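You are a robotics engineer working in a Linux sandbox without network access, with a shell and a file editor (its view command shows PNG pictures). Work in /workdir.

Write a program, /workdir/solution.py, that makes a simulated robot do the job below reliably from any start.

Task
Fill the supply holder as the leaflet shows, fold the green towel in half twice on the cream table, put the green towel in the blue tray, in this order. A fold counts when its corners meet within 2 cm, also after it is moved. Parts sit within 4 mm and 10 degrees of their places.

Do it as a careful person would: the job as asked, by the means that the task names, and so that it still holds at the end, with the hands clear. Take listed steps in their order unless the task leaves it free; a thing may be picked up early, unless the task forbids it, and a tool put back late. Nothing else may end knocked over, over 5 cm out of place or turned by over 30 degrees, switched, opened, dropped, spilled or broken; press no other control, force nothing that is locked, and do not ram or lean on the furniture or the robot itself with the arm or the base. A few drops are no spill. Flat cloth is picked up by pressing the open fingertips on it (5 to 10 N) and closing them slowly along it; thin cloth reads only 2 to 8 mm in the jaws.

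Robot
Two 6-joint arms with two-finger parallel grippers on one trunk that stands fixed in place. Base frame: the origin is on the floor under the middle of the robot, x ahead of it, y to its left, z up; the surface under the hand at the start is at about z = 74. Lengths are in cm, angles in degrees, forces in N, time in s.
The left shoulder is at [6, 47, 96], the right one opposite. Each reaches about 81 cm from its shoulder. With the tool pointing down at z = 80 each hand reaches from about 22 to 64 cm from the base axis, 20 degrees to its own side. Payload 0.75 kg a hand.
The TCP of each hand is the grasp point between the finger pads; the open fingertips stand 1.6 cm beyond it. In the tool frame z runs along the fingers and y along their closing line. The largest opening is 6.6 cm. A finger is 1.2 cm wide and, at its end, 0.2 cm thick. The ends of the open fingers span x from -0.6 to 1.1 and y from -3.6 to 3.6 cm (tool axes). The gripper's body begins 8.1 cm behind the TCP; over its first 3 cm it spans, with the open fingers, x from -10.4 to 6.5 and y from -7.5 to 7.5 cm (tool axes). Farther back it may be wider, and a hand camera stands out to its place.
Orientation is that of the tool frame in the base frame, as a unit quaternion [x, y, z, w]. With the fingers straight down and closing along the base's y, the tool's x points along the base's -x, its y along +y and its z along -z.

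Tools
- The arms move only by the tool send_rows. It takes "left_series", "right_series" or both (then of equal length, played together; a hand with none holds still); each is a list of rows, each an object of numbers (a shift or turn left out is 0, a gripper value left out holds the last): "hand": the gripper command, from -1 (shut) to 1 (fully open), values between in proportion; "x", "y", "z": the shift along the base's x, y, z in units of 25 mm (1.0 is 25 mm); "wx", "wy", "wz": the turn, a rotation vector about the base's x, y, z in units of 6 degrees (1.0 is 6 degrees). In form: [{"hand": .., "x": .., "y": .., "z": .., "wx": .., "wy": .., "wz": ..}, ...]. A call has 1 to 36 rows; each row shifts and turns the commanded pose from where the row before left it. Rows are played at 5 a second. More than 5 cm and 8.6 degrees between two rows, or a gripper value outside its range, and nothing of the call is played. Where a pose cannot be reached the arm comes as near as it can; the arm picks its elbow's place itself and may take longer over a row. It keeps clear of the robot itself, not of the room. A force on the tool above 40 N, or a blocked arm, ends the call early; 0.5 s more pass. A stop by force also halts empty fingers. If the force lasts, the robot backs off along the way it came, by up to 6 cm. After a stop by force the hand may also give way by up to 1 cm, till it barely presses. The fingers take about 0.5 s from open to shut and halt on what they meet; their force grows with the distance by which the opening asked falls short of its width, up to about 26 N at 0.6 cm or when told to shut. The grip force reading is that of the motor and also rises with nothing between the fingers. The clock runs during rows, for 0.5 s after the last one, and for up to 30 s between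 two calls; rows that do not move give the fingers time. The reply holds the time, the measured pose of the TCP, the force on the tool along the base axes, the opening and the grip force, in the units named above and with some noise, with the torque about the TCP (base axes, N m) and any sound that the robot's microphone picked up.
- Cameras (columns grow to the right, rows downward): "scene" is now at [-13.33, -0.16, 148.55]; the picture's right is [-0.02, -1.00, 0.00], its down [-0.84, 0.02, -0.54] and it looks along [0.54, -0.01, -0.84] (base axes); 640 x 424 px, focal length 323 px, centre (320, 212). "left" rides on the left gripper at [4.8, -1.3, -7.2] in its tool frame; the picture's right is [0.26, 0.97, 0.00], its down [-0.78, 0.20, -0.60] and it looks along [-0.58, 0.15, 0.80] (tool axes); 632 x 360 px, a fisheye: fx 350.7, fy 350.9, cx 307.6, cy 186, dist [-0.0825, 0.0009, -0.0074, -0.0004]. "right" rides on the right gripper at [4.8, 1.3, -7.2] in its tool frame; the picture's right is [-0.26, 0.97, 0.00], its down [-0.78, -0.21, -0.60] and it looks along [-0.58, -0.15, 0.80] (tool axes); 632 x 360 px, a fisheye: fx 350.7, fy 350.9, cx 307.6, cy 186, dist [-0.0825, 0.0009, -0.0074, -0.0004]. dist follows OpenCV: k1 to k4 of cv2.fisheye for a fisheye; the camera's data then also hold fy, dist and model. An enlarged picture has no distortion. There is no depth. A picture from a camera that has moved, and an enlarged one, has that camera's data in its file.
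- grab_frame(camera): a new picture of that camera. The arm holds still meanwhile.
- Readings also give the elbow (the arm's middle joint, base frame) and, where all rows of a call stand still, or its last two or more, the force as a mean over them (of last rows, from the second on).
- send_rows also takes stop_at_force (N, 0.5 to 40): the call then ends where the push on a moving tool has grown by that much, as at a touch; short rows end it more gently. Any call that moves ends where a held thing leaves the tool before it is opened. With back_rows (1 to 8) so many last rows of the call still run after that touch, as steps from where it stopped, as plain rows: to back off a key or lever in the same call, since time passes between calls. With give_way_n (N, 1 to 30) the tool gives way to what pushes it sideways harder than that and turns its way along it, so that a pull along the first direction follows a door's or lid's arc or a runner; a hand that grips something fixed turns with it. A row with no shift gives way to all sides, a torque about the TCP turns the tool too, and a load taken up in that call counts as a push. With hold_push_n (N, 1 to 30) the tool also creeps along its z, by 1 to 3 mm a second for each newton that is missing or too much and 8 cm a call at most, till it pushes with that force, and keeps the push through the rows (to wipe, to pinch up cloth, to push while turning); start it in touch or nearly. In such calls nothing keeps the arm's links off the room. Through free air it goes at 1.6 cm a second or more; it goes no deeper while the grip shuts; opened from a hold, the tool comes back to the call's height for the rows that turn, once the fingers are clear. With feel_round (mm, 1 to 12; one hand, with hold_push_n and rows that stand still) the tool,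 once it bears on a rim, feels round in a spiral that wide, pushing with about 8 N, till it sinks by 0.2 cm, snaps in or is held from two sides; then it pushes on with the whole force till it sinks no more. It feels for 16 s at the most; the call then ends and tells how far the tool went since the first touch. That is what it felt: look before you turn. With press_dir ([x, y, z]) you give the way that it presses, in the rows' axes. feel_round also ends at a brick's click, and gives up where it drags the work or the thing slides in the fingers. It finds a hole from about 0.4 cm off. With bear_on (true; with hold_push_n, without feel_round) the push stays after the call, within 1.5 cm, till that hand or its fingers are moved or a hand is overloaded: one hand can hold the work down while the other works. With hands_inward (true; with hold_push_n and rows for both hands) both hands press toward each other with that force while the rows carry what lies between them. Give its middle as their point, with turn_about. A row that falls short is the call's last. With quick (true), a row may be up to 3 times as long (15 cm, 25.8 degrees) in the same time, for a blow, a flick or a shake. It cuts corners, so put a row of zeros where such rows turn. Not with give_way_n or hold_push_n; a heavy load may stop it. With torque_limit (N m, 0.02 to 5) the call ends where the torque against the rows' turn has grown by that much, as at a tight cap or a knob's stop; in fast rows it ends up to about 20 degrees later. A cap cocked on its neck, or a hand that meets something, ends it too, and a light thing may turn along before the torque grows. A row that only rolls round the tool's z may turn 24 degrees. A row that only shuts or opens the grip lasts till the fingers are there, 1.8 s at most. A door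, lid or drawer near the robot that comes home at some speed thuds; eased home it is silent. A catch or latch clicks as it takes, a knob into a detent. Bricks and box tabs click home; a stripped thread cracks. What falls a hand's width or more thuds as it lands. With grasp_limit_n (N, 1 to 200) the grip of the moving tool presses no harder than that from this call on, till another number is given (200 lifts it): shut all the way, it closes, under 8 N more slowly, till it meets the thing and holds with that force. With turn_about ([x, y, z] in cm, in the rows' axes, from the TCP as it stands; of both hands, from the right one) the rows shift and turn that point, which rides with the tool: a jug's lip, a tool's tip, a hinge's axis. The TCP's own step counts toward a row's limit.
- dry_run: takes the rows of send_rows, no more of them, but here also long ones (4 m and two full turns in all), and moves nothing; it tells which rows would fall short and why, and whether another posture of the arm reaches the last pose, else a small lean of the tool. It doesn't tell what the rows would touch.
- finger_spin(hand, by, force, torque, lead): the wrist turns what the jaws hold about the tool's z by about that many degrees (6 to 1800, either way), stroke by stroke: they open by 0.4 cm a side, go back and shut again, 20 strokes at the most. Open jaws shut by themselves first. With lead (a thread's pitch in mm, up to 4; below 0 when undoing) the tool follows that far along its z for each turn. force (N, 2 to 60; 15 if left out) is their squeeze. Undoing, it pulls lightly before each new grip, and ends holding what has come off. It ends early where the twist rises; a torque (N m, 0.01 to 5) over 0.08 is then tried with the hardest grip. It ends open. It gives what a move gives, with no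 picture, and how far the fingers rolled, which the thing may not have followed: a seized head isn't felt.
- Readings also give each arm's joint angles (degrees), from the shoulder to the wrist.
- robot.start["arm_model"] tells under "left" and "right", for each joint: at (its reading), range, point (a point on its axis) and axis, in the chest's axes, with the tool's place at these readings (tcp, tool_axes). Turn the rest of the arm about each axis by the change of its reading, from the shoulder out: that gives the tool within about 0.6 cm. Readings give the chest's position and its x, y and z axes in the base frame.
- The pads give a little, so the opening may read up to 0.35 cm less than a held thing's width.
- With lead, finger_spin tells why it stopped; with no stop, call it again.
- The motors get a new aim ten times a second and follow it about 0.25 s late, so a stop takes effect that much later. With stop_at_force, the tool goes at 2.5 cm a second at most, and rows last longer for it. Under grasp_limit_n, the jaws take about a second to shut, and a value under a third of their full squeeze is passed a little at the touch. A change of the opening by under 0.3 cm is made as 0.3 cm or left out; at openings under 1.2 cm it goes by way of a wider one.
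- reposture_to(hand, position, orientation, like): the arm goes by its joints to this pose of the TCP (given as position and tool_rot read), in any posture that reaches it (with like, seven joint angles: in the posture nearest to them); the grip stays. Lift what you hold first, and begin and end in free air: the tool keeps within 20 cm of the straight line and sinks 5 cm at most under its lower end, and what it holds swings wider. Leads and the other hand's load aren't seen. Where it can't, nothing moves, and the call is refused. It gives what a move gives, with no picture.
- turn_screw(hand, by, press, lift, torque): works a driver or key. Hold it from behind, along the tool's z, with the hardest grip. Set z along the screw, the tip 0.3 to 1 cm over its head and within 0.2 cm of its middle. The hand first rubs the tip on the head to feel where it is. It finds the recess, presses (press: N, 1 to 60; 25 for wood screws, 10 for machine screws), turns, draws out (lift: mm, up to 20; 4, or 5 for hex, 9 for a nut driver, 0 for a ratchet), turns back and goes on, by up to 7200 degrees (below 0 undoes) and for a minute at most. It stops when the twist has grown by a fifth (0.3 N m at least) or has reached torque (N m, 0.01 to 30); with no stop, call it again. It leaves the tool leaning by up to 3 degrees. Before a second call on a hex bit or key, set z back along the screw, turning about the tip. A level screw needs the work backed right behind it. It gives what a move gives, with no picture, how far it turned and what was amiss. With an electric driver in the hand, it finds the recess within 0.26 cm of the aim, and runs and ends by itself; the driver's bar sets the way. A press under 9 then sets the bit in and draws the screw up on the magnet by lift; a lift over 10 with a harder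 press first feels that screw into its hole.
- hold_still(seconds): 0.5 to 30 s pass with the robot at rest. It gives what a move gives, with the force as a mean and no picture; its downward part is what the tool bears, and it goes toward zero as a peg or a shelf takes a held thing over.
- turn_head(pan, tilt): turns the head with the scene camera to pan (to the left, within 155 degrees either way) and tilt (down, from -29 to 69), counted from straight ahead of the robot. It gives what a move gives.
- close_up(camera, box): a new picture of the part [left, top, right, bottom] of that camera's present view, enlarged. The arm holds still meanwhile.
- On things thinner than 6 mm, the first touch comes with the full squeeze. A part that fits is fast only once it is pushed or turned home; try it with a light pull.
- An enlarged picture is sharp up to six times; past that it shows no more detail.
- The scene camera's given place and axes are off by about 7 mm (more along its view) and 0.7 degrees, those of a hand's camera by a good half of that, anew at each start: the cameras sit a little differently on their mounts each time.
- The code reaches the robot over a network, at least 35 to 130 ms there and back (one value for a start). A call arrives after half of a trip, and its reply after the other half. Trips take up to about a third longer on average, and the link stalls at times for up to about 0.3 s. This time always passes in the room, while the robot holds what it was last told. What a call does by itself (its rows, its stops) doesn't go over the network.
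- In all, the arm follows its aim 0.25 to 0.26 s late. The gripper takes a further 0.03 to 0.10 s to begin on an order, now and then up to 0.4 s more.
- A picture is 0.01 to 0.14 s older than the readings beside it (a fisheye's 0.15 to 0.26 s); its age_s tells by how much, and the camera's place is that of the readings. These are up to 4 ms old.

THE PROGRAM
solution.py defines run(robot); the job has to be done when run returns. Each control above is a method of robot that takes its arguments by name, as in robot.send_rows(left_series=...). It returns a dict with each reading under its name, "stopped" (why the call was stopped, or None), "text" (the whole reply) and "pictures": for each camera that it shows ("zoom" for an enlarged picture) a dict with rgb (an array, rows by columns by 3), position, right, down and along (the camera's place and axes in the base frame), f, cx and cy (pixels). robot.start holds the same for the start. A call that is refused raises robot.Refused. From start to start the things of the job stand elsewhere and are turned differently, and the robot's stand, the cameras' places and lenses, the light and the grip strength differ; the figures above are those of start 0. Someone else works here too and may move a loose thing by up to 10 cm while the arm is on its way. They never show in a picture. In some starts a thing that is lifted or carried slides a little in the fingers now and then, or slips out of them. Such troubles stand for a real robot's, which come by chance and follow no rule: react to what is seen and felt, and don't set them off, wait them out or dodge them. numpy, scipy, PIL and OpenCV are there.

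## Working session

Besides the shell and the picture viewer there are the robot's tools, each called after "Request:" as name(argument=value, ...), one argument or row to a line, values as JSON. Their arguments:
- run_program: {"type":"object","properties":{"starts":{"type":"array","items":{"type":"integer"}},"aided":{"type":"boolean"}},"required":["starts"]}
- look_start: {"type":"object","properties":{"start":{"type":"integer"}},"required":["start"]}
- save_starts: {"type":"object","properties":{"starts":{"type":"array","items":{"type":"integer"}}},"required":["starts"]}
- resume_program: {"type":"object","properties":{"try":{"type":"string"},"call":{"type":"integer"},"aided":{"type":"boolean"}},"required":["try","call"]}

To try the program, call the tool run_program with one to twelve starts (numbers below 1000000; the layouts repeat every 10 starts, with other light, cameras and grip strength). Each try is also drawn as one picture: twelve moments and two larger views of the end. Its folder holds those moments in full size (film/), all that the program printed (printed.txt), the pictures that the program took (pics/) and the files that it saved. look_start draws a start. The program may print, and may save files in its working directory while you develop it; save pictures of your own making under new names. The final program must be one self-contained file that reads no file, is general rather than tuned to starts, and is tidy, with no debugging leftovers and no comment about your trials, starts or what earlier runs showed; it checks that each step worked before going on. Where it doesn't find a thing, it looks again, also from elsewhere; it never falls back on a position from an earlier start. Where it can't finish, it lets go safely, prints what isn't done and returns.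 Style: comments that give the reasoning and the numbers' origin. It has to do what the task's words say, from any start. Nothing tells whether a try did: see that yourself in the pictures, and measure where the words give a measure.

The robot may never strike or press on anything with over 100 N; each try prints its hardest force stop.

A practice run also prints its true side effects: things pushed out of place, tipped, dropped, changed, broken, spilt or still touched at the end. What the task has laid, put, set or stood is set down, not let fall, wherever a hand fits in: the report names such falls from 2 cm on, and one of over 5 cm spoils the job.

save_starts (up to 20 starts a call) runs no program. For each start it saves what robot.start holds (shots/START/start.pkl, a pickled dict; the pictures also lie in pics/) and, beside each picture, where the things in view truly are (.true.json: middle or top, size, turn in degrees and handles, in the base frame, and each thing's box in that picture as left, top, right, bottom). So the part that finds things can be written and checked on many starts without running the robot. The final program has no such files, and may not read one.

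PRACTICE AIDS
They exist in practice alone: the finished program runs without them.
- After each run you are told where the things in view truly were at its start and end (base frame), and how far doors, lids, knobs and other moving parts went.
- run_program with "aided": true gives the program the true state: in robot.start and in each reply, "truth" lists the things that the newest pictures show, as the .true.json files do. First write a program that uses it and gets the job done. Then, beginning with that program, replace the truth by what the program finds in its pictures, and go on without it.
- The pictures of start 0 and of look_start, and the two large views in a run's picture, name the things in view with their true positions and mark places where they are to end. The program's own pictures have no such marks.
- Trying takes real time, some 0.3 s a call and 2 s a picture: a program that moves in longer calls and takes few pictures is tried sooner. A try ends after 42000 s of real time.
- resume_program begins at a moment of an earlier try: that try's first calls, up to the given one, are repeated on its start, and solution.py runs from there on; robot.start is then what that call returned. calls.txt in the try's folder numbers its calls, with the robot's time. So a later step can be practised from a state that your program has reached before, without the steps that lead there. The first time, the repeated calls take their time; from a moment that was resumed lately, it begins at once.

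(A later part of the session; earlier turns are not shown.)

```bash
cd /workdir && cat dev/exp49.py
```

```text
_run=run
def run(robot):
    global P,PINCH; cloth_only()
    P=draw(robot,out=[14.3,15.5],inset=[2.4,3.0],w=[4.5,4.8],gx=[6.0],xs=[0.],slack=[2.0],short=[4.0],pin2=[5.3],wind2=[0.3],thick2=[0.11],pat=[1.8],d=[2.5],pin=[6.0],wind=[1.5],pats=[(-7.3,-8.6)]); log('VAR',{k:P[k] for k in('out','inset','w')}); PINCH=P['w']
    _run(robot)
```

```bash
cd /workdir && sed -n 1,60p dev/ik.py && cat src/20_robot.py
```

```text
import sys,pickle,numpy as np
sys.path.insert(0,'/workdir')
src=''.join(open(f'/workdir/src/{n}').read() for n in ('10_geometry.py','20_robot.py'))
exec(src)
np.set_printoptions(precision=1,suppress=True,linewidth=200)
class Rb: start=pickle.load(open('/workdir/shots/1/start.pkl','rb'))
rig=Rig(Rb)
def tips(p,R): return (np.asarray(p,float)-TIP*R[:,2],R)
def track(arm,poses,show=True):
    ang=np.array(arm.reading('joint angles'),float); p0,R0,_=arm._kinematics(ang); out=[]
    for p1,R1 in poses:
        w=rotvec(R1@R0.T)
        for s in np.linspace(0,1,12)[1:]:
            pos,axes=p0+(p1-p0)*s,rot(w*s)@R0
            for _ in range(30):
                tcp,tool,J=arm._kinematics(ang); miss=np.r_[rotvec(axes@tool.T),pos-tcp]
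                if norm(miss)<.05: break
                st=np.linalg.solve(J.T@J+1e-4*np.eye(6),J.T@miss); ang[arm.JOINTS]+=st/max(1,abs(st).max()/10)
        p0,R0=p1,R1; out.append(ang.copy())
        if show: print(p1,ang,round(norm(miss),1))
    return out
if __name__=='__main__':
    for fl in (0,180):
      for xt in (40,55):
        print('flip',fl,xt)
        T=lambda x,y,z,yaw,l=0:tips([x+xt-45,y,74+z],rot([0,0,yaw])@rot([l,0,0])@rot([0,0,fl])@DOWN)
        pre=[T(38,-10,15,-90*(fl>0)+180*(fl>0)*0,0)] if False else []
        if fl: pre=[tips([38,-10,90],rot([0,0,90])@DOWN)]
        track(rig.right,pre+[T(38,-3,0,0,4),T(46,-16,24,-45,10),T(54,-34,23,-90,15),T(49,-34,12,-90,30),T(44,-34,8,-90,40),T(40,-34,5.5,-90,48)])

# ---------------------------------------------------------------- arms

def finger_rings(opening):
    """Cross-sections of both fingers from tip to root, in tool axes, four corners each (measured in side views)."""
    sections = [(1.7, -0.5, 0.75, 0.0, 0.25), (0.85, -0.75, 0.95, 0.0, 0.5), (0.0, -1.0, 1.1, 0.0, 0.8),
                (-1.0, -1.35, 1.3, 0.05, 1.2), (-2.0, -1.7, 1.5, 0.1, 1.6), (-3.0, -2.15, 1.8, 0.15, 2.0),
                (-4.0, -2.6, 2.1, 0.2, 2.3), (-5.5, -3.1, 2.8, 0.3, 2.7)]   # z, x from, x to, inner and outer face
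    return np.array([[[[x, side * (opening / 2 + y), z] for x in (x0, x1) for y in (inner, outer)]
                      for z, x0, x1, inner, outer in sections] for side in (-1, 1)])


def hand_points(opening):
    """Points on the outside of the hand, in tool axes: fingers, their rail, and the cameras on both sides."""
    rings = finger_rings(opening)
    boxes = [([-2, -7.6, -9.8], [2, 7.6, -7.3]), ([2, -2.3, -9.4], [6.4, 2.3, -7.0]), ([-12, -2.3, -13.8], [-7, 2.3, -9.4])]
    solid = [np.stack(np.meshgrid(*(np.linspace(a, b, int((b - a) / 1.5) + 2) for a, b in zip(*box))), -1) for box in boxes]
    return np.vstack([p.reshape(-1, 3) for p in [rings, (rings[:, :, 1] + rings[:, :, 3]) / 2] + solid])


def tool(yaw=0.0, lean=0.0):
    """Tool axes: fingers down, the hand leaning back towards the robot by lean, all turned about the vertical by yaw."""
    return rot([0, 0, yaw]) @ rot([0, -lean, 0]) @ DOWN


def tips(xy, height, axes):
    """The pose that has the middle of the fingertips this high over the table."""
    return at(xy, TABLE + height) - TIP * axes[:, 2], axes


class Arm:
    """One arm: its kinematics and what has been learned of the error of its readings.

    'True' poses are in the frame of the scene camera, in which everything is located.
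    """

    JOINTS = [0, 1, 3, 4, 5, 6]    # the third of the seven listed joints is locked
    REACH = 59.3                   # shoulder to wrist: 60.6 when stretched, less a margin
    WRIST = 20.0                   # wrist to TCP (arm model)
    # Degrees that each joint's command has to go back before friction lets the joint follow. Measured by
    # reversing them, and taken a little low so as not to overshoot; the shoulder's holds at 50 cm of reach.
    PLAY = np.array([0.35, 1.3, 0.9, 0.2, 0.1, 0.0])

    def __init__(self, rig, side):
        self.rig, self.side = rig, side
        self.sign = 1 if side == "left" else -1
        self.model = rig.state["arm_model"][side]
        self.chest = np.array(rig.state["chest position"], float)
        self.shoulder = self.chest + self.model["point"][1]
        self.sightings = []        # (read TCP, Jacobian, error as turn and shift)
        self.mount = None          # true less given place of the hand camera, tool axes
        self.lead = np.zeros(6)    # where each joint's command stands in its play, from -1 to 1

    def reading(self, name):
        return self.rig.state[f"{self.side}_{name}"]

    @property
    def width(self):
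        return self.reading("grip_width")

    def read_pose(self):
        return np.array(self.reading("position"), float), Rotation.from_quat(self.reading("tool_rot")).as_matrix()

    def _kinematics(self, angles):
        """TCP, tool axes, and the Jacobian (turn, shift) per degree of each joint."""
        m, turn, shift, axes, points = self.model, np.eye(3), self.chest, [], []
        for j in self.JOINTS:
            axis, point = np.array(m["axis"][j]), np.array(m["point"][j])
            axes.append(turn @ axis)
            points.append(turn @ point + shift)
            step = rot(axis * (angles[j] - m["at"][j]))
            shift, turn = shift + turn @ (point - step @ point), turn @ step
        tcp, axes = turn @ m["tcp"] + shift, np.array(axes)
        jacobian = np.hstack([axes, np.radians(np.cross(axes, tcp - np.array(points)))]).T
        return tcp, turn @ np.array(m["tool_axes"]).T, jacobian

    def _jacobian_at(self, pos, axes):
        angles = np.array(self.reading("joint angles"), float)
        for _ in range(25):
            tcp, tool, jacobian = self._kinematics(angles)
            miss = np.r_[rotvec(axes @ tool.T), pos - tcp]
            if norm(miss) < 0.3:
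                break
            step = np.linalg.solve(jacobian.T @ jacobian + 1e-3 * np.eye(6), jacobian.T @ miss)
            angles[self.JOINTS] += step / max(1, np.abs(step).max() / 20)
        return jacobian

    @staticmethod
    def _covariance(a, b):
        """Prior of the error at two poses: offsets of the joints (the wrist's are the large ones),
        the scene camera's own error, and a part that changes over a hand's length or two."""
        joints = np.diag(np.square([1.0, 1.0, 1.0, 4.0, 2.0, 3.0]))
        common = np.diag(np.square([0.5] * 3 + [1.0] * 3))
        local = np.diag(np.square([0.5] * 3 + [0.35] * 3)) * np.exp(-0.5 * (norm(a[0] - b[0]) / 15) ** 2)
        return a[1] @ joints @ b[1].T + common + local

    def learn(self, pos, axes):
        """Note that the tool is truly at this pose now."""
        read_pos, read_axes = self.read_pose()
        error = np.r_[rotvec(axes @ read_axes.T), pos - read_pos]
        self.sightings = [s for s in self.sightings if norm(s[0] - read_pos) > 2.5]
        self.sightings.append((read_pos, self._jacobian_at(read_pos, read_axes), error))
        play = np.diag(np.square([0.35] * 3 + [0.15] * 3) .tolist() * len(self.sightings))
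        gram = np.block([[self._covariance(a, b) for b in self.sightings] for a in self.sightings])
        self.weights = np.linalg.solve(gram + play, np.concatenate([s[2] for s in self.sightings]))

    def error(self, pos, axes):
        """Expected error (turn, shift) of the readings at a pose: a Gaussian process over the sightings."""
        if not self.sightings:
            return np.zeros(6)
        here = (pos, self._jacobian_at(pos, axes))
        return np.hstack([self._covariance(here, s) for s in self.sightings]) @ self.weights

    def pose(self):
        """Best estimate of the true pose."""
        pos, axes = self.read_pose()
        error = self.error(pos, axes)
        return pos + error[3:], rot(error[:3]) @ axes

    def to_reading(self, pos, axes):
        """What the arm will read when it is truly at this pose."""
        error = np.zeros(6)
        for _ in range(2):
            error = self.error(pos - error[3:], rot(-error[:3]) @ axes)
        return pos - error[3:], rot(-error[:3]) @ axes

    def reaches(self, pos, axes):
        pos, axes = self.to_reading(np.asarray(pos, float), axes)
        return norm(pos - self.WRIST * axes[:, 2] - self.shoulder) < self.REACH

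    def reachable(self, xy, height, axes):
        """The fingertips' pose, with the hand leaning back towards the robot as far as the reach asks."""
        for lean in range(0, 31, 2):
            pose = tips(xy, height, rot([0, -lean, 0]) @ axes)
            if self.reaches(*pose):
                break
        return pose

    def look(self):
        """A hand picture, its camera placed by the best estimate; view.tcp and view.tool are the pose with it."""
        self.rig.call("hold_still", seconds=0.5)  # the picture is up to 0.26 s old: let the arm settle
        return self.view(self.rig.call("grab_frame", camera=self.side)["pictures"][self.side])

    def view(self, picture):
        view, (read_pos, read_axes) = View(picture), self.read_pose()
        if self.mount is not None:
            view.pos = view.pos + read_axes @ self.mount
        view = view.moved(self.error(read_pos, read_axes), read_pos)
        view.tcp, view.tool = self.pose()
        return view

    def correct(self, change):
        """Learn from a picture whose camera had to be moved by change (about the TCP) to fit."""
        pos, axes = self.pose()
        self.learn(pos + change[3:], rot(change[:3]) @ axes)

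    def go(self, *poses, **options):
        return self.rig.move({self: poses}, **options)

    def can_go(self, *poses):
        """Whether the robot itself expects to get through these poses."""
        reply = self.rig.robot.dry_run(**{f"{self.side}_series": [row(leg) for leg in self.legs(poses)]})
        return not reply.get(f"{self.side} hand would fall short")

    def legs(self, poses):
        """The (turn, shift) from each of these true poses to the next, beginning where the tool is."""
        read = [self.read_pose()] + [self.to_reading(np.asarray(p, float), r) for p, r in poses]
        return [np.r_[rotvec(b[1] @ a[1].T), b[0] - a[0]] for a, b in zip(read, read[1:])]

    def rows(self, steps):
        """Rows for these steps (turn, shift), with the play added for each joint that reverses."""
        angles, rows = np.array(self.reading("joint angles"), float), []
        for step in steps:
            tcp, _, jacobian = self._kinematics(angles)
            turns = np.linalg.solve(jacobian.T @ jacobian + 1e-5 * np.eye(6), jacobian.T @ step).clip(-20, 20)
            angles[self.JOINTS] += turns
            cross = np.clip(self.lead + np.clip(turns / 0.08, -1, 1), -1, 1) - self.lead
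            self.lead += cross
            play = self.PLAY * [1, norm((tcp - self.shoulder)[:2]) / 50, 1, 1, 1, 1]
            rows.append(row(step + jacobian @ (cross * play / 2)))
        return rows

    def nudge(self, point, shift, down=0.0):
        """Shift a point of the tool (tool axes) sideways by a few millimetres while the tool sinks by down.

        The shift is left to the wrist, whose play is the smallest: half a centimetre tilts the tool by under
        two degrees, and shoulder and elbow need not reverse. A small roll to and fro keeps the wrist from sticking.
        """
        axes = self.pose()[1]
        wrist = self._kinematics(np.array(self.reading("joint angles"), float))[2][:, 3:5]
        moves = wrist[3:] + np.radians(np.cross(wrist[:3].T, axes @ point)).T
        step = wrist @ np.linalg.lstsq(moves[:2], shift[:2], rcond=0.1)[0].clip(-3, 3) - np.r_[0, 0, 0, UP * down]
        roll = np.r_[2 * self.read_pose()[1][:, 2], 0, 0, 0]
        return self.send(self.rows([step / 2 + roll, step / 2 - roll]))["stopped"]

    def send(self, rows, **options):
        return self.rig.call("send_rows", **{f"{self.side}_series": rows}, **options)

    def grip(self, width, rows=3, **options):
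        return self.send([{"hand": hand_value(width)}] + [{}] * (rows - 1), **options)


def hand_value(width):
    """Gripper command for an opening in cm."""
    return float(np.clip(2 * width / FULL - 1, -1, 1))


def row(step):
    """A row of send_rows from a turn in degrees and a shift in cm."""
    return dict(zip(("wx", "wy", "wz", "x", "y", "z"), (np.asarray(step, float) / np.repeat([6, 2.5], 3)).tolist()))


SCENE_PIVOT = np.array([50.0, 0.0, TABLE])


class Rig:
    """The robot with its latest readings."""

    def __init__(self, robot):
        self.robot, self.state = robot, dict(robot.start)
        self.left, self.right = Arm(self, "left"), Arm(self, "right")
        self.frame = None                 # the scene camera's whole view, for aiming its enlargements
        self.scene_error = np.zeros(6)    # its true less its given place: turn about SCENE_PIVOT, shift

    def call(self, name, **arguments):
        reply = getattr(self.robot, name)(**arguments)
        self.state.update(reply)
        return reply

    def move(self, paths, speed=15.0, opening=None, **options):
        """Lead one or both tools through lists of true poses, at speed cm/s. Returns why it stopped, or None."""
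        steps = {arm: [] for arm in paths}
        for legs in zip(*(arm.legs(poses) for arm, poses in paths.items())):
            # Five rows a second; 3.4 cm and 6 degrees a row leave room for the play under the rows' limit.
            count = int(np.ceil(max(max(norm(leg[3:]) * 5 / min(speed, 17), norm(leg[:3]) / 6, 2) for leg in legs)))
            for arm, leg in zip(paths, legs):
                steps[arm] += [leg / count] * count
        series = {arm: arm.rows(steps[arm]) for arm in paths}
        for rows in series.values():
            if opening is not None:
                rows[0]["hand"] = hand_value(opening)
        total = len(next(iter(series.values())))
        for first in range(0, total, 36):
            part = {f"{arm.side}_series": rows[first:first + 36] for arm, rows in series.items()}
            stopped = self.call("send_rows", **part, **options)["stopped"]
            if stopped:
                return stopped
        return None

    def park(self):
        """Both hands up and to the sides, where they hide nothing from the scene camera."""
        self.move({arm: [([25, arm.sign * 50, 108], DOWN)] for arm in (self.left, self.right)}, speed=20)

    def withdraw(self):
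        """Let go of anything in the fingers, go straight up out of the way of things, and park."""
        arms = (self.left, self.right)
        for arm in arms:
            arm.grip(FULL)
        self.move({arm: [(at(pos, max(pos[2], TABLE + 14)), axes)] for arm in arms for pos, axes in [arm.pose()]}, 12)
        self.park()

    def aim_head(self, pan, tilt):
        self.call("turn_head", pan=pan, tilt=tilt)
        self.call("hold_still", seconds=0.5)
        self.frame = View(self.call("grab_frame", camera="scene")["pictures"]["scene"])

    def zoom(self, points, margin=4):
        """An enlarged scene picture that shows these points."""
        frame = self.frame.moved(self.scene_error, SCENE_PIVOT)
        uv = frame.project(np.asarray(points, float).reshape(-1, 3))
        low = np.clip(uv.min(0) - margin, 0, frame.size - 20)
        high = np.clip(uv.max(0) + margin, low + 19, frame.size - 1)
        reply = self.call("close_up", camera="scene", box=[int(v) for v in np.r_[low, high]])
        return View(reply["pictures"]["zoom"]).moved(self.scene_error, SCENE_PIVOT)


def persist(rig, step, *arguments, tries=3):
    """Do a step, starting it afresh with empty, parked hands after each setback."""
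    for _ in range(tries):
        try:
            return step(*arguments)
        except Setback as setback:
            reason = str(setback)
            print(f"Setback: {reason}.")
            log('SETBACK',reason) #DEV
            rig.withdraw()
    raise Trouble(reason)
```

```bash
cd /workdir && cat dev/devlib.py && cat src/90_main.py && cat src/50_fill.py
```

```text
# ---- dev helpers
import pickle as _pickle
LOG=open('log.txt','w')
np.set_printoptions(precision=2,suppress=True,linewidth=200)
import time as _time
_T0=_time.time()
def log(*a): print(f'[{_time.time()-_T0:.0f}]',*a,file=LOG,flush=True)
def truth(rig,name):
    for t in rig.state.get('truth',[]):
        if t['name']==name: return t
def st(arm):
    p,R=arm.pose()
    return f"{arm.side} t={arm.rig.state['t']} p={p} w={rotvec(R@DOWN.T)} F={arm.reading('force')} width={arm.width} gf={arm.reading('gripper_force')}"
def fold_err(rig):
    t=truth(rig,'green towel');c=np.array(t['own_corners']);return f"L {c[3]-c[0]} R {c[2]-c[1]} open {t['lies_open']} top {t['top_z']}"
def tipof(a):
    p,R=a.pose(); return p+TIP*R[:,2]
_K=[0]
def keep(view,things,others=(),mask=None):
    im=view.rgb.copy()
    if mask is not None: im[mask>0]=im[mask>0]//2+np.uint8([40,0,0])
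    for t in things:
        for a in seen_edges(view,t,others,mask)[1]: cv2.circle(im,(int(a[0]*16),int(a[1]*16)),11,(0,255,255),-1,cv2.LINE_AA,4)
    _K[0]+=1; cv2.imwrite(f'k{_K[0]:03d}.jpg',im[:,:,::-1])
def tpart(rig,name):
    t=next((t for t in rig.state.get('truth',[]) if all(w in t['name'] for w in name.split())),None)
    return t and (t['centre'],t['tilt'])
def tfoot(rig,part):
    t=next((t for t in rig.state.get('truth',[]) if all(w in t['name'] for w in part.name.split())),None)
    return t and (np.array(t['centre'])-[0,0,part.height/2+74.8],t['tilt'])

def cs(rig,shot=None):
    if shot is not None: rig.zoom(shot+block([-17,-22,0],[17,22,5]))
    t=truth(rig,'green towel')
    if not t: return 'no truth'
    c=np.array(t['own_corners']);return f"{(c[0]).round(1).tolist()}+{(c[1:]-c[0]).round(1).tolist()} max {norm(c[:,None]-c[None]).max():.1f} top {t['top_z']}"
def keept(t):
    im=t.plan.draw(t.view,t.view.rgb)[90:-90,90:-90].copy()
    for a in t.plan.index(t.outline[::3])-90: im[int(np.clip(a[1],0,im.shape[0]-1)),int(np.clip(a[0],0,im.shape[1]-1))]=(255,0,0)
    _K[0]+=1; cv2.imwrite(f'k{_K[0]:03d}.jpg',np.rot90(im.transpose(1,0,2),2)[:,:,::-1])

def snap(rig,name,p,r=12):
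    v=rig.zoom(p+block([-r,-r,0],[r,r,3])); _K[0]+=1; cv2.imwrite(f'k{_K[0]:03d}.jpg',v.rgb[:,:,::-1]); log('SNAP',name,_K[0],cs(rig),round(rig.right.width,2),tipof(rig.right))
def savecal(rig,**k):
    _pickle.dump(dict(k,arms=[{n:getattr(a,n,None) for n in ('sightings','weights','mount','model')} for a in (rig.left,rig.right)],err=rig.scene_error,frame={n:(v if n!='rgb' else None) for n,v in rig.frame.__dict__.items()}),open('cal.pkl','wb'))
def loadcal(robot):
    import base64
    c=_pickle.loads(base64.b64decode(CAL)); st0=dict(robot.start); st0['arm_model']={s:d['model'] for s,d in zip(('left','right'),c['arms'])}
    class R: start=st0
    rig=Rig(R); rig.robot=robot
    for a,d in zip((rig.left,rig.right),c['arms']): a.__dict__.update(d)
    rig.scene_error=c['err']; rig.frame=View.__new__(View); rig.frame.__dict__.update(c['frame'])
    return rig,c
def corners(rig):
    t=truth(rig,'green towel'); return np.array(t['own_corners']) if t else np.zeros((4,3))
SKIP_FILL=False
def shot(arm,name):
    v=arm.view(arm.rig.call("grab_frame",camera=arm.side)["pictures"][arm.side]); _K[0]+=1
    im=v.rgb[:,:,::-1].copy(); cv2.putText(im,f'{name} {arm.width:.2f}',(200,20),0,.6,(255,0,255),2); cv2.imwrite(f'k{_K[0]:03d}.jpg',im); log('SHOT',name,_K[0],arm.width,tipof(arm),cs(arm.rig))
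def saveview(a,name):
    v=a.view(a.rig.call('grab_frame',camera=a.side)['pictures'][a.side]); _pickle.dump({k:x for k,x in v.__dict__.items() if k!='maps'},open(f'{name}_{a.side}.pkl','wb'))
def draw(robot,**k):
    rng=np.random.default_rng(int(abs(robot.start['left_position'][0]*1e4+robot.start['pictures']['scene']['rgb'].sum())))
    return {n:v[rng.integers(len(v))] for n,v in k.items()}
def pat(rig,spots,z=1.0):
    arm=rig.right; pack=look_for(rig,find_towel,'towel'); c=pack.corners
    for a,b in spots:
        p=c[1]+a*AHEAD+b*unit(c[0]-c[1]); R=tool(90)
        arm.go(tips(p,9,R),tips(p,4,R),speed=17,opening=0.3); arm.go(tips(p,z,R),speed=5); log('  pat',tipof(arm),arm.reading('force')); arm.go(tips(p,7,R),speed=12)
    rig.park(); snap(rig,'PATTED',pack.middle)
def after(*a): pass
def cloth_only():
    global SKIP_FILL; SKIP_FILL=True
    def cal(s):
        first_sighting(s.arm,look_for(s.rig,find_towel,'towel')); s.rig.park()
    Filler.calibrate=cal
def rel(rig):
    t=truth(rig,'blue tray'); c=corners(rig)
    return (c[0]-t['centre'])[:2] if t else None

REC=[]
def record(arm,name,**k):
    v=arm.view(arm.rig.call("grab_frame",camera=arm.side)["pictures"][arm.side])
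    REC.append(dict(k,name=name,P=dict(P),width=arm.width,corners=corners(arm.rig),view={n:x for n,x in v.__dict__.items() if n!='maps'}))
    _pickle.dump(REC,open('rec.pkl','wb')); log('REC',name,len(REC)-1,arm.width,cs(arm.rig))
def before(self): pass

SCN=[]
def scene(rig,name,v):
    SCN.append(dict(name=name,corners=corners(rig),tip=tipof(rig.right),view={n:x for n,x in v.__dict__.items() if n!='maps'})); _pickle.dump(SCN,open('scn.pkl','wb'))

# ---------------------------------------------------------------- the job

def survey(rig):
    """Clear the view, correct the scene camera, and find what stays put: holder, leaflet and table edge."""
    rig.park()
    rig.aim_head(*HEAD_VIEWS[0])
    overview = rig.zoom(OVERVIEW)
    holder, tray = look_for(rig, find_holder, "the holder", overview), look_for(rig, find_tray, "the tray", overview)
    holder = level_scene(rig, holder, tray, overview.pos)[0]
    overview = overview.moved(rig.scene_error, SCENE_PIVOT)
    seats, leaflet = look_for(rig, find_leaflet, "the leaflet", overview)
    table_edge = look_for(rig, find_table_edge, "the table's edge", overview)
    return Filler(rig, holder, leaflet, seats), Folder(rig, table_edge, tray)


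def run(robot):
    rig = Rig(robot)
    to_do = ["fill the holder", "fold the towel once", "fold it again", "put it in the tray"]
    try:
        filler, folder = survey(rig)
        persist(rig, filler.calibrate)
        if not SKIP_FILL: #DEV
            filler.fill()
        to_do.pop(0)
        persist(rig, folder.first_fold)
        to_do.pop(0)
        folder.smooth_crease()
        persist(rig, folder.second_fold)
        to_do.pop(0)
        persist(rig, folder.transfer)
        folder.check_stowed()
        print("All done.")
    except (Trouble, robot.Refused) as trouble:
        log('TROUBLE',trouble) #DEV
        rig.withdraw()
        print(f"Stopped: {trouble}. Not done: {'; '.join(to_do)}.")

# ---------------------------------------------------------------- filling the holder

PAD = np.array([0.12, 0.0, 0.7])   # the middle of the finger pads, tool axes
GRIP = 20                          # N: holds the parts against the push into their seats and spares the bottle


class Filler:
    """Puts the parts into the holder with the left hand."""

    def __init__(self, rig, holder, leaflet, seats):
        self.rig, self.arm, self.holder, self.leaflet, self.seats = rig, rig.left, holder, leaflet, seats
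        self.parts = {}      # by name, where last seen
        self.seated = set()

    def seat(self, part):
        """Where the part's foot belongs."""
        return self.holder.world([*self.seats[part.name][:2], Holder.FLOOR])

    def others(self, part):
        return [p for name, p in self.parts.items() if name != part.name]

    def survey(self):
        """Find the parts on the table, with the hands parked."""
        view = self.rig.zoom(self.holder.pos + block([-26, -16, 0], [16, 24, 6]))
        feet = area(self.holder.pos, 28, TABLE)
        feet = feet[view.inside(view.project(feet))]
        for part in PARTS:
            if part.name not in self.seated:
                found = locate(view, part, feet)
                log(part.name,found and found.pos) #DEV
                if found:
                    self.parts[part.name] = found
                else:
                    self.parts.pop(part.name, None)

    def calibrate(self):
        """Learn the left arm's error: roughly from the towel's checks, then from the holder itself."""
        self.survey()
        first_sighting(self.arm, look_for(self.rig, find_towel, "the towel"))
        self.arm.go((self.holder.world([0, 0, 12]), tool(0, 10)))
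        if not sight_thing(self.arm, self.arm.look(), self.holder, 1.4, list(self.parts.values())):
            raise Setback("the left hand's camera does not recognise the holder")

    @staticmethod
    def grip_height(part):
        """Of the pads over the part's foot: the fingertips have to stay above the rail when it is in a pocket."""
        return 1.9 if part.name.endswith("spool") else 2.7

    @staticmethod
    def opening(part):
        return min(2 * part.radius + 2.0, 6.5)

    def grasp_pose(self, part, foot, axes):
        return foot + UP * self.grip_height(part) - axes @ PAD, axes

    @staticmethod
    def clearance(pose, points, obstacles):
        return min(thing.distance(pose[0] + points @ pose[1].T).min() for thing in obstacles)

    def plans(self, part):
        """Tool axes for picking the part up and for setting it down, the roomiest pairs first.

        Both have the same lean, so that the part stays upright; a lean also gives reach.
        """
        obstacles, found = self.others(part) + [self.holder, self.leaflet], []
        front = heading(self.holder.axes[:, 0])
        for lean in (10, 15, 20, 25, 0):
            choices = []
            for foot, opening, yaws in ((part.pos, self.opening(part), range(-100, 101, 10)),
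                                        (self.seat(part), 2 * part.radius + 0.9, range(-40, 41, 10))):
                poses = {yaw: self.grasp_pose(part, foot, tool(front + yaw, lean)) for yaw in yaws}
                choices.append([(min(self.clearance(pose, hand_points(opening), obstacles), 1.0) - 0.004 * abs(yaw), pose[1])
                                for yaw, pose in poses.items() if self.arm.reaches(pose[0] + UP * 5, pose[1])])
            found += [(min(a, b) + 0.3 * (a + b) - 0.01 * abs(lean - 10), pick, place)
                      for (a, pick), (b, place) in itertools.product(*choices)]
        found.sort(key=lambda plan: -plan[0])
        log('plans',[(round(s,2),rotvec(a@DOWN.T).round(),rotvec(b@DOWN.T).round()) for s,a,b in found[:1]]) #DEV
        return [plan[1:] for plan in found]

    def travel(self, pos, axes, held=None, opening=None):
        """Up, across and down, no higher than is needed to clear the things on the way by 1.5 cm."""
        now, now_axes = self.arm.pose()
        points, obstacles = hand_points(opening or self.arm.width), list(self.parts.values())
        if held:
            points = np.vstack([points, held.world(ring([0, 0, 0], held.radius, 1.0)[:, :3]), held.pos])
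            obstacles = self.others(held)
        turn, shares = rotvec(axes @ now_axes.T), np.linspace(0, 1, int(norm(pos - now)) + 4)
        way = np.vstack([at(now + t * (pos - now), 0) + points @ (rot(t * turn) @ now_axes).T for t in shares])
        height = min(now[2], pos[2])
        while min(thing.distance(way + UP * height).min() for thing in obstacles + [self.holder]) < 1.5:
            height += 0.5
        stopped = self.arm.go((at(now, max(height, now[2])), now_axes), (at(pos, max(height, pos[2])), axes), (pos, axes),
                              speed=17, opening=opening)
        log(' travel',round(height-TABLE,1),self.arm.pose()[0]-pos,stopped) #DEV
        self.check_grip(held)
        if norm(self.arm.pose()[0] - pos) > 2:   # the high corner of the way was just out of reach
            self.arm.go((pos, axes), speed=10)

    def check_grip(self, held):
        if held and abs(self.arm.width - 2 * held.radius) > 0.8:
            raise Setback(f"the {held.name} is not in the fingers")

    def sight_held(self, view, held):
        """The held part in tool axes, from a hand picture; None if it doesn't show where it should."""
        part = held.posed(view.tcp + view.tool @ held.pos, view.tool @ held.axes)
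        mask = finger_mask(self.arm, view, 5)
        pivot = part.world([0, 0, self.grip_height(part)])
        change, share = align(view, part, [3, 3, 0, 0.3, 0.3, 0.3], (20, 14, 9, 6, 4, 3, 2), pivot, others=[self.holder], mask=mask)
        part = part.moved(change, pivot)
        log(' held',change,round(share,2),part.axes[:,2]) #DEV
        return part.posed(view.tool.T @ (part.pos - view.tcp), view.tool.T @ part.axes)

    def in_room(self, held):
        tcp, axes = self.arm.pose()
        return held.posed(tcp + axes @ held.pos, axes @ held.axes)

    def hover(self, part):
        """Get the open hand over the part, following it if it has been moved. Returns it as seen from there
        and the tool axes for picking it up and for setting it down."""
        for _ in range(3):
            pick, place = self.plans(part)[0]
            above = at(self.grasp_pose(part, part.pos, pick)[0], TABLE + part.height + 3.5)
            self.travel(above, pick, opening=self.opening(part))
            view = self.arm.look()
            mask = finger_mask(self.arm, view)
            seen = locate(view, part, area(part.pos, 11, TABLE), self.others(part) + [self.holder], mask, lift=0.4)
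            log(' seen',seen and seen.pos-part.pos) #DEV
            keep(view,[seen or part],[],mask) #DEV
            if seen is None:
                break
            if norm(seen.pos - part.pos) < 1.5:
                return seen, pick, place
            part = self.parts[part.name] = seen.levelled()
        raise Setback(f"the {part.name} is no longer where it was")

    def pick(self, part):
        """Take the part up; returns it in tool axes, and the tool axes for setting it down."""
        arm = self.arm
        seen, pick, place = self.hover(part)
        pos, _ = self.grasp_pose(part, seen.pos, pick)
        arm.go((at(pos, arm.pose()[0][2] - 1), pick), (pos + UP, pick), speed=10)
        arm.go((pos, pick), speed=5)
        miss = pos - arm.pose()[0]
        log(' at',miss) #DEV
        if norm(miss[:2]) > 0.2:
            arm.nudge(PAD, miss)
        tcp, axes = arm.pose()
        arm.grip(0, rows=5, grasp_limit_n=GRIP)
        log(' grip',arm.width,arm.pose()[0]-pos) #DEV
        held = seen.posed(axes.T @ (seen.pos - tcp) * [1, 0, 1], axes.T)
        self.check_grip(held)
        return held, place

    def sight(self, held):
        view = self.arm.look()
        held = self.sight_held(view, held)
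        sight_thing(self.arm, view, self.holder, 0.6, self.others(held) + [self.in_room(held)])
        log(' foot',self.in_room(held).pos-self.seat(held),'true',tfoot(self.rig,held)) #DEV
        return held

    def lower(self, held, rim):
        """Steer the part down into its seat in small steps, till it bears on something.

        The seats leave 0.17 cm of room a side. The arm is soft, so the push is gentle as long as the command
        is no more than 0.6 cm ahead of the part; on the rim, it then drops in as soon as it is steered right.
        """
        seat, ahead, stalls = self.seat(held), 0.0, 0
        for _ in range(22):
            miss = self.in_room(held).pos - seat
            over, off = miss[2] - rim, norm(miss[:2])
            if over > 0.7:
                down = over - 0.4
            elif over > -0.3:
                down = 0.3 if off < 0.12 + 0.3 * max(over, 0) or over < 0.1 else 0.0
            else:
                down = np.clip(miss[2] + 0.2, 0.3, 0.6)
            down = min(down, max(0.6 - ahead, 0) if over < 0.15 else 9)
            stalls += ahead > 0.45
            log('   step',miss,round(down,2),round(ahead,2),self.arm.reading('force')) #DEV
            if miss[2] < 0.1 or stalls > (0 if miss[2] < 0.4 else 4):
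                return
            self.arm.nudge(held.pos, -miss * (0.8 if off > 0.06 else 0), down)
            self.check_grip(held)
            sunk = miss[2] - (self.in_room(held).pos - seat)[2]
            ahead = max(ahead + down - sunk, 0) if over - sunk < 0.15 else 0.0

    def place(self, held, axes):
        arm, seat = self.arm, self.seat(held)
        rim = (Holder.PEG_TOP if held.name.endswith("spool") else Holder.RAIL_TOP) - Holder.FLOOR
        self.travel(seat + UP * (rim + 1.7) - axes @ held.pos, axes, held)
        held = self.sight(held)
        for _ in range(5):
            part = self.in_room(held)
            if norm((part.pos - seat)[:2]) > 0.8 or part.axes[2, 2] < 0.997 or part.pos[2] < seat[2] + rim + 0.3:
                tcp, now = arm.pose()
                axes = rot(np.degrees(np.cross(part.axes[:, 2], UP))) @ now
                pos = seat + UP * (rim + 1.0) - axes @ held.pos
                arm.go((at(tcp, pos[2] + 0.8), now), (pos + 0.8 * UP, axes), (pos, axes), speed=6)
                held = self.sight(held)
            self.lower(held, rim)
            held = self.sight(held)
            if self.in_room(held).pos[2] < seat[2] + 0.4:
                break
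            log(' RETRY') #DEV
        arm.grip(2 * held.radius + 0.9, rows=3)
        tcp, now = arm.pose()
        arm.go((tcp + UP * (held.height - self.grip_height(held) + 2.5), now), speed=10)
        self.parts[held.name] = held.posed(seat, np.eye(3))
        self.seated.add(held.name)

    def fetch(self, part, fresh):
        if next(fresh, True):
            self.survey()
        if part.name not in self.parts:
            raise Setback(f"cannot find the {part.name}")
        self.place(*self.pick(self.parts[part.name]))

    def fill(self):
        for part in PARTS:
            log('==',part.name) #DEV
            persist(self.rig, self.fetch, part, iter([False]), tries=4)
        self.rig.withdraw()
        view = self.rig.zoom(self.holder.world(block([-2, -12, 0], [14, 12, 8])))
        for part in PARTS:
            seen = locate(view, part, area(self.seat(part), 2, self.seat(part)[2]), self.others(part) + [self.holder])
            log('CHECK',part.name,seen and seen.pos-self.seat(part),tfoot(self.rig,part)) #DEV
```

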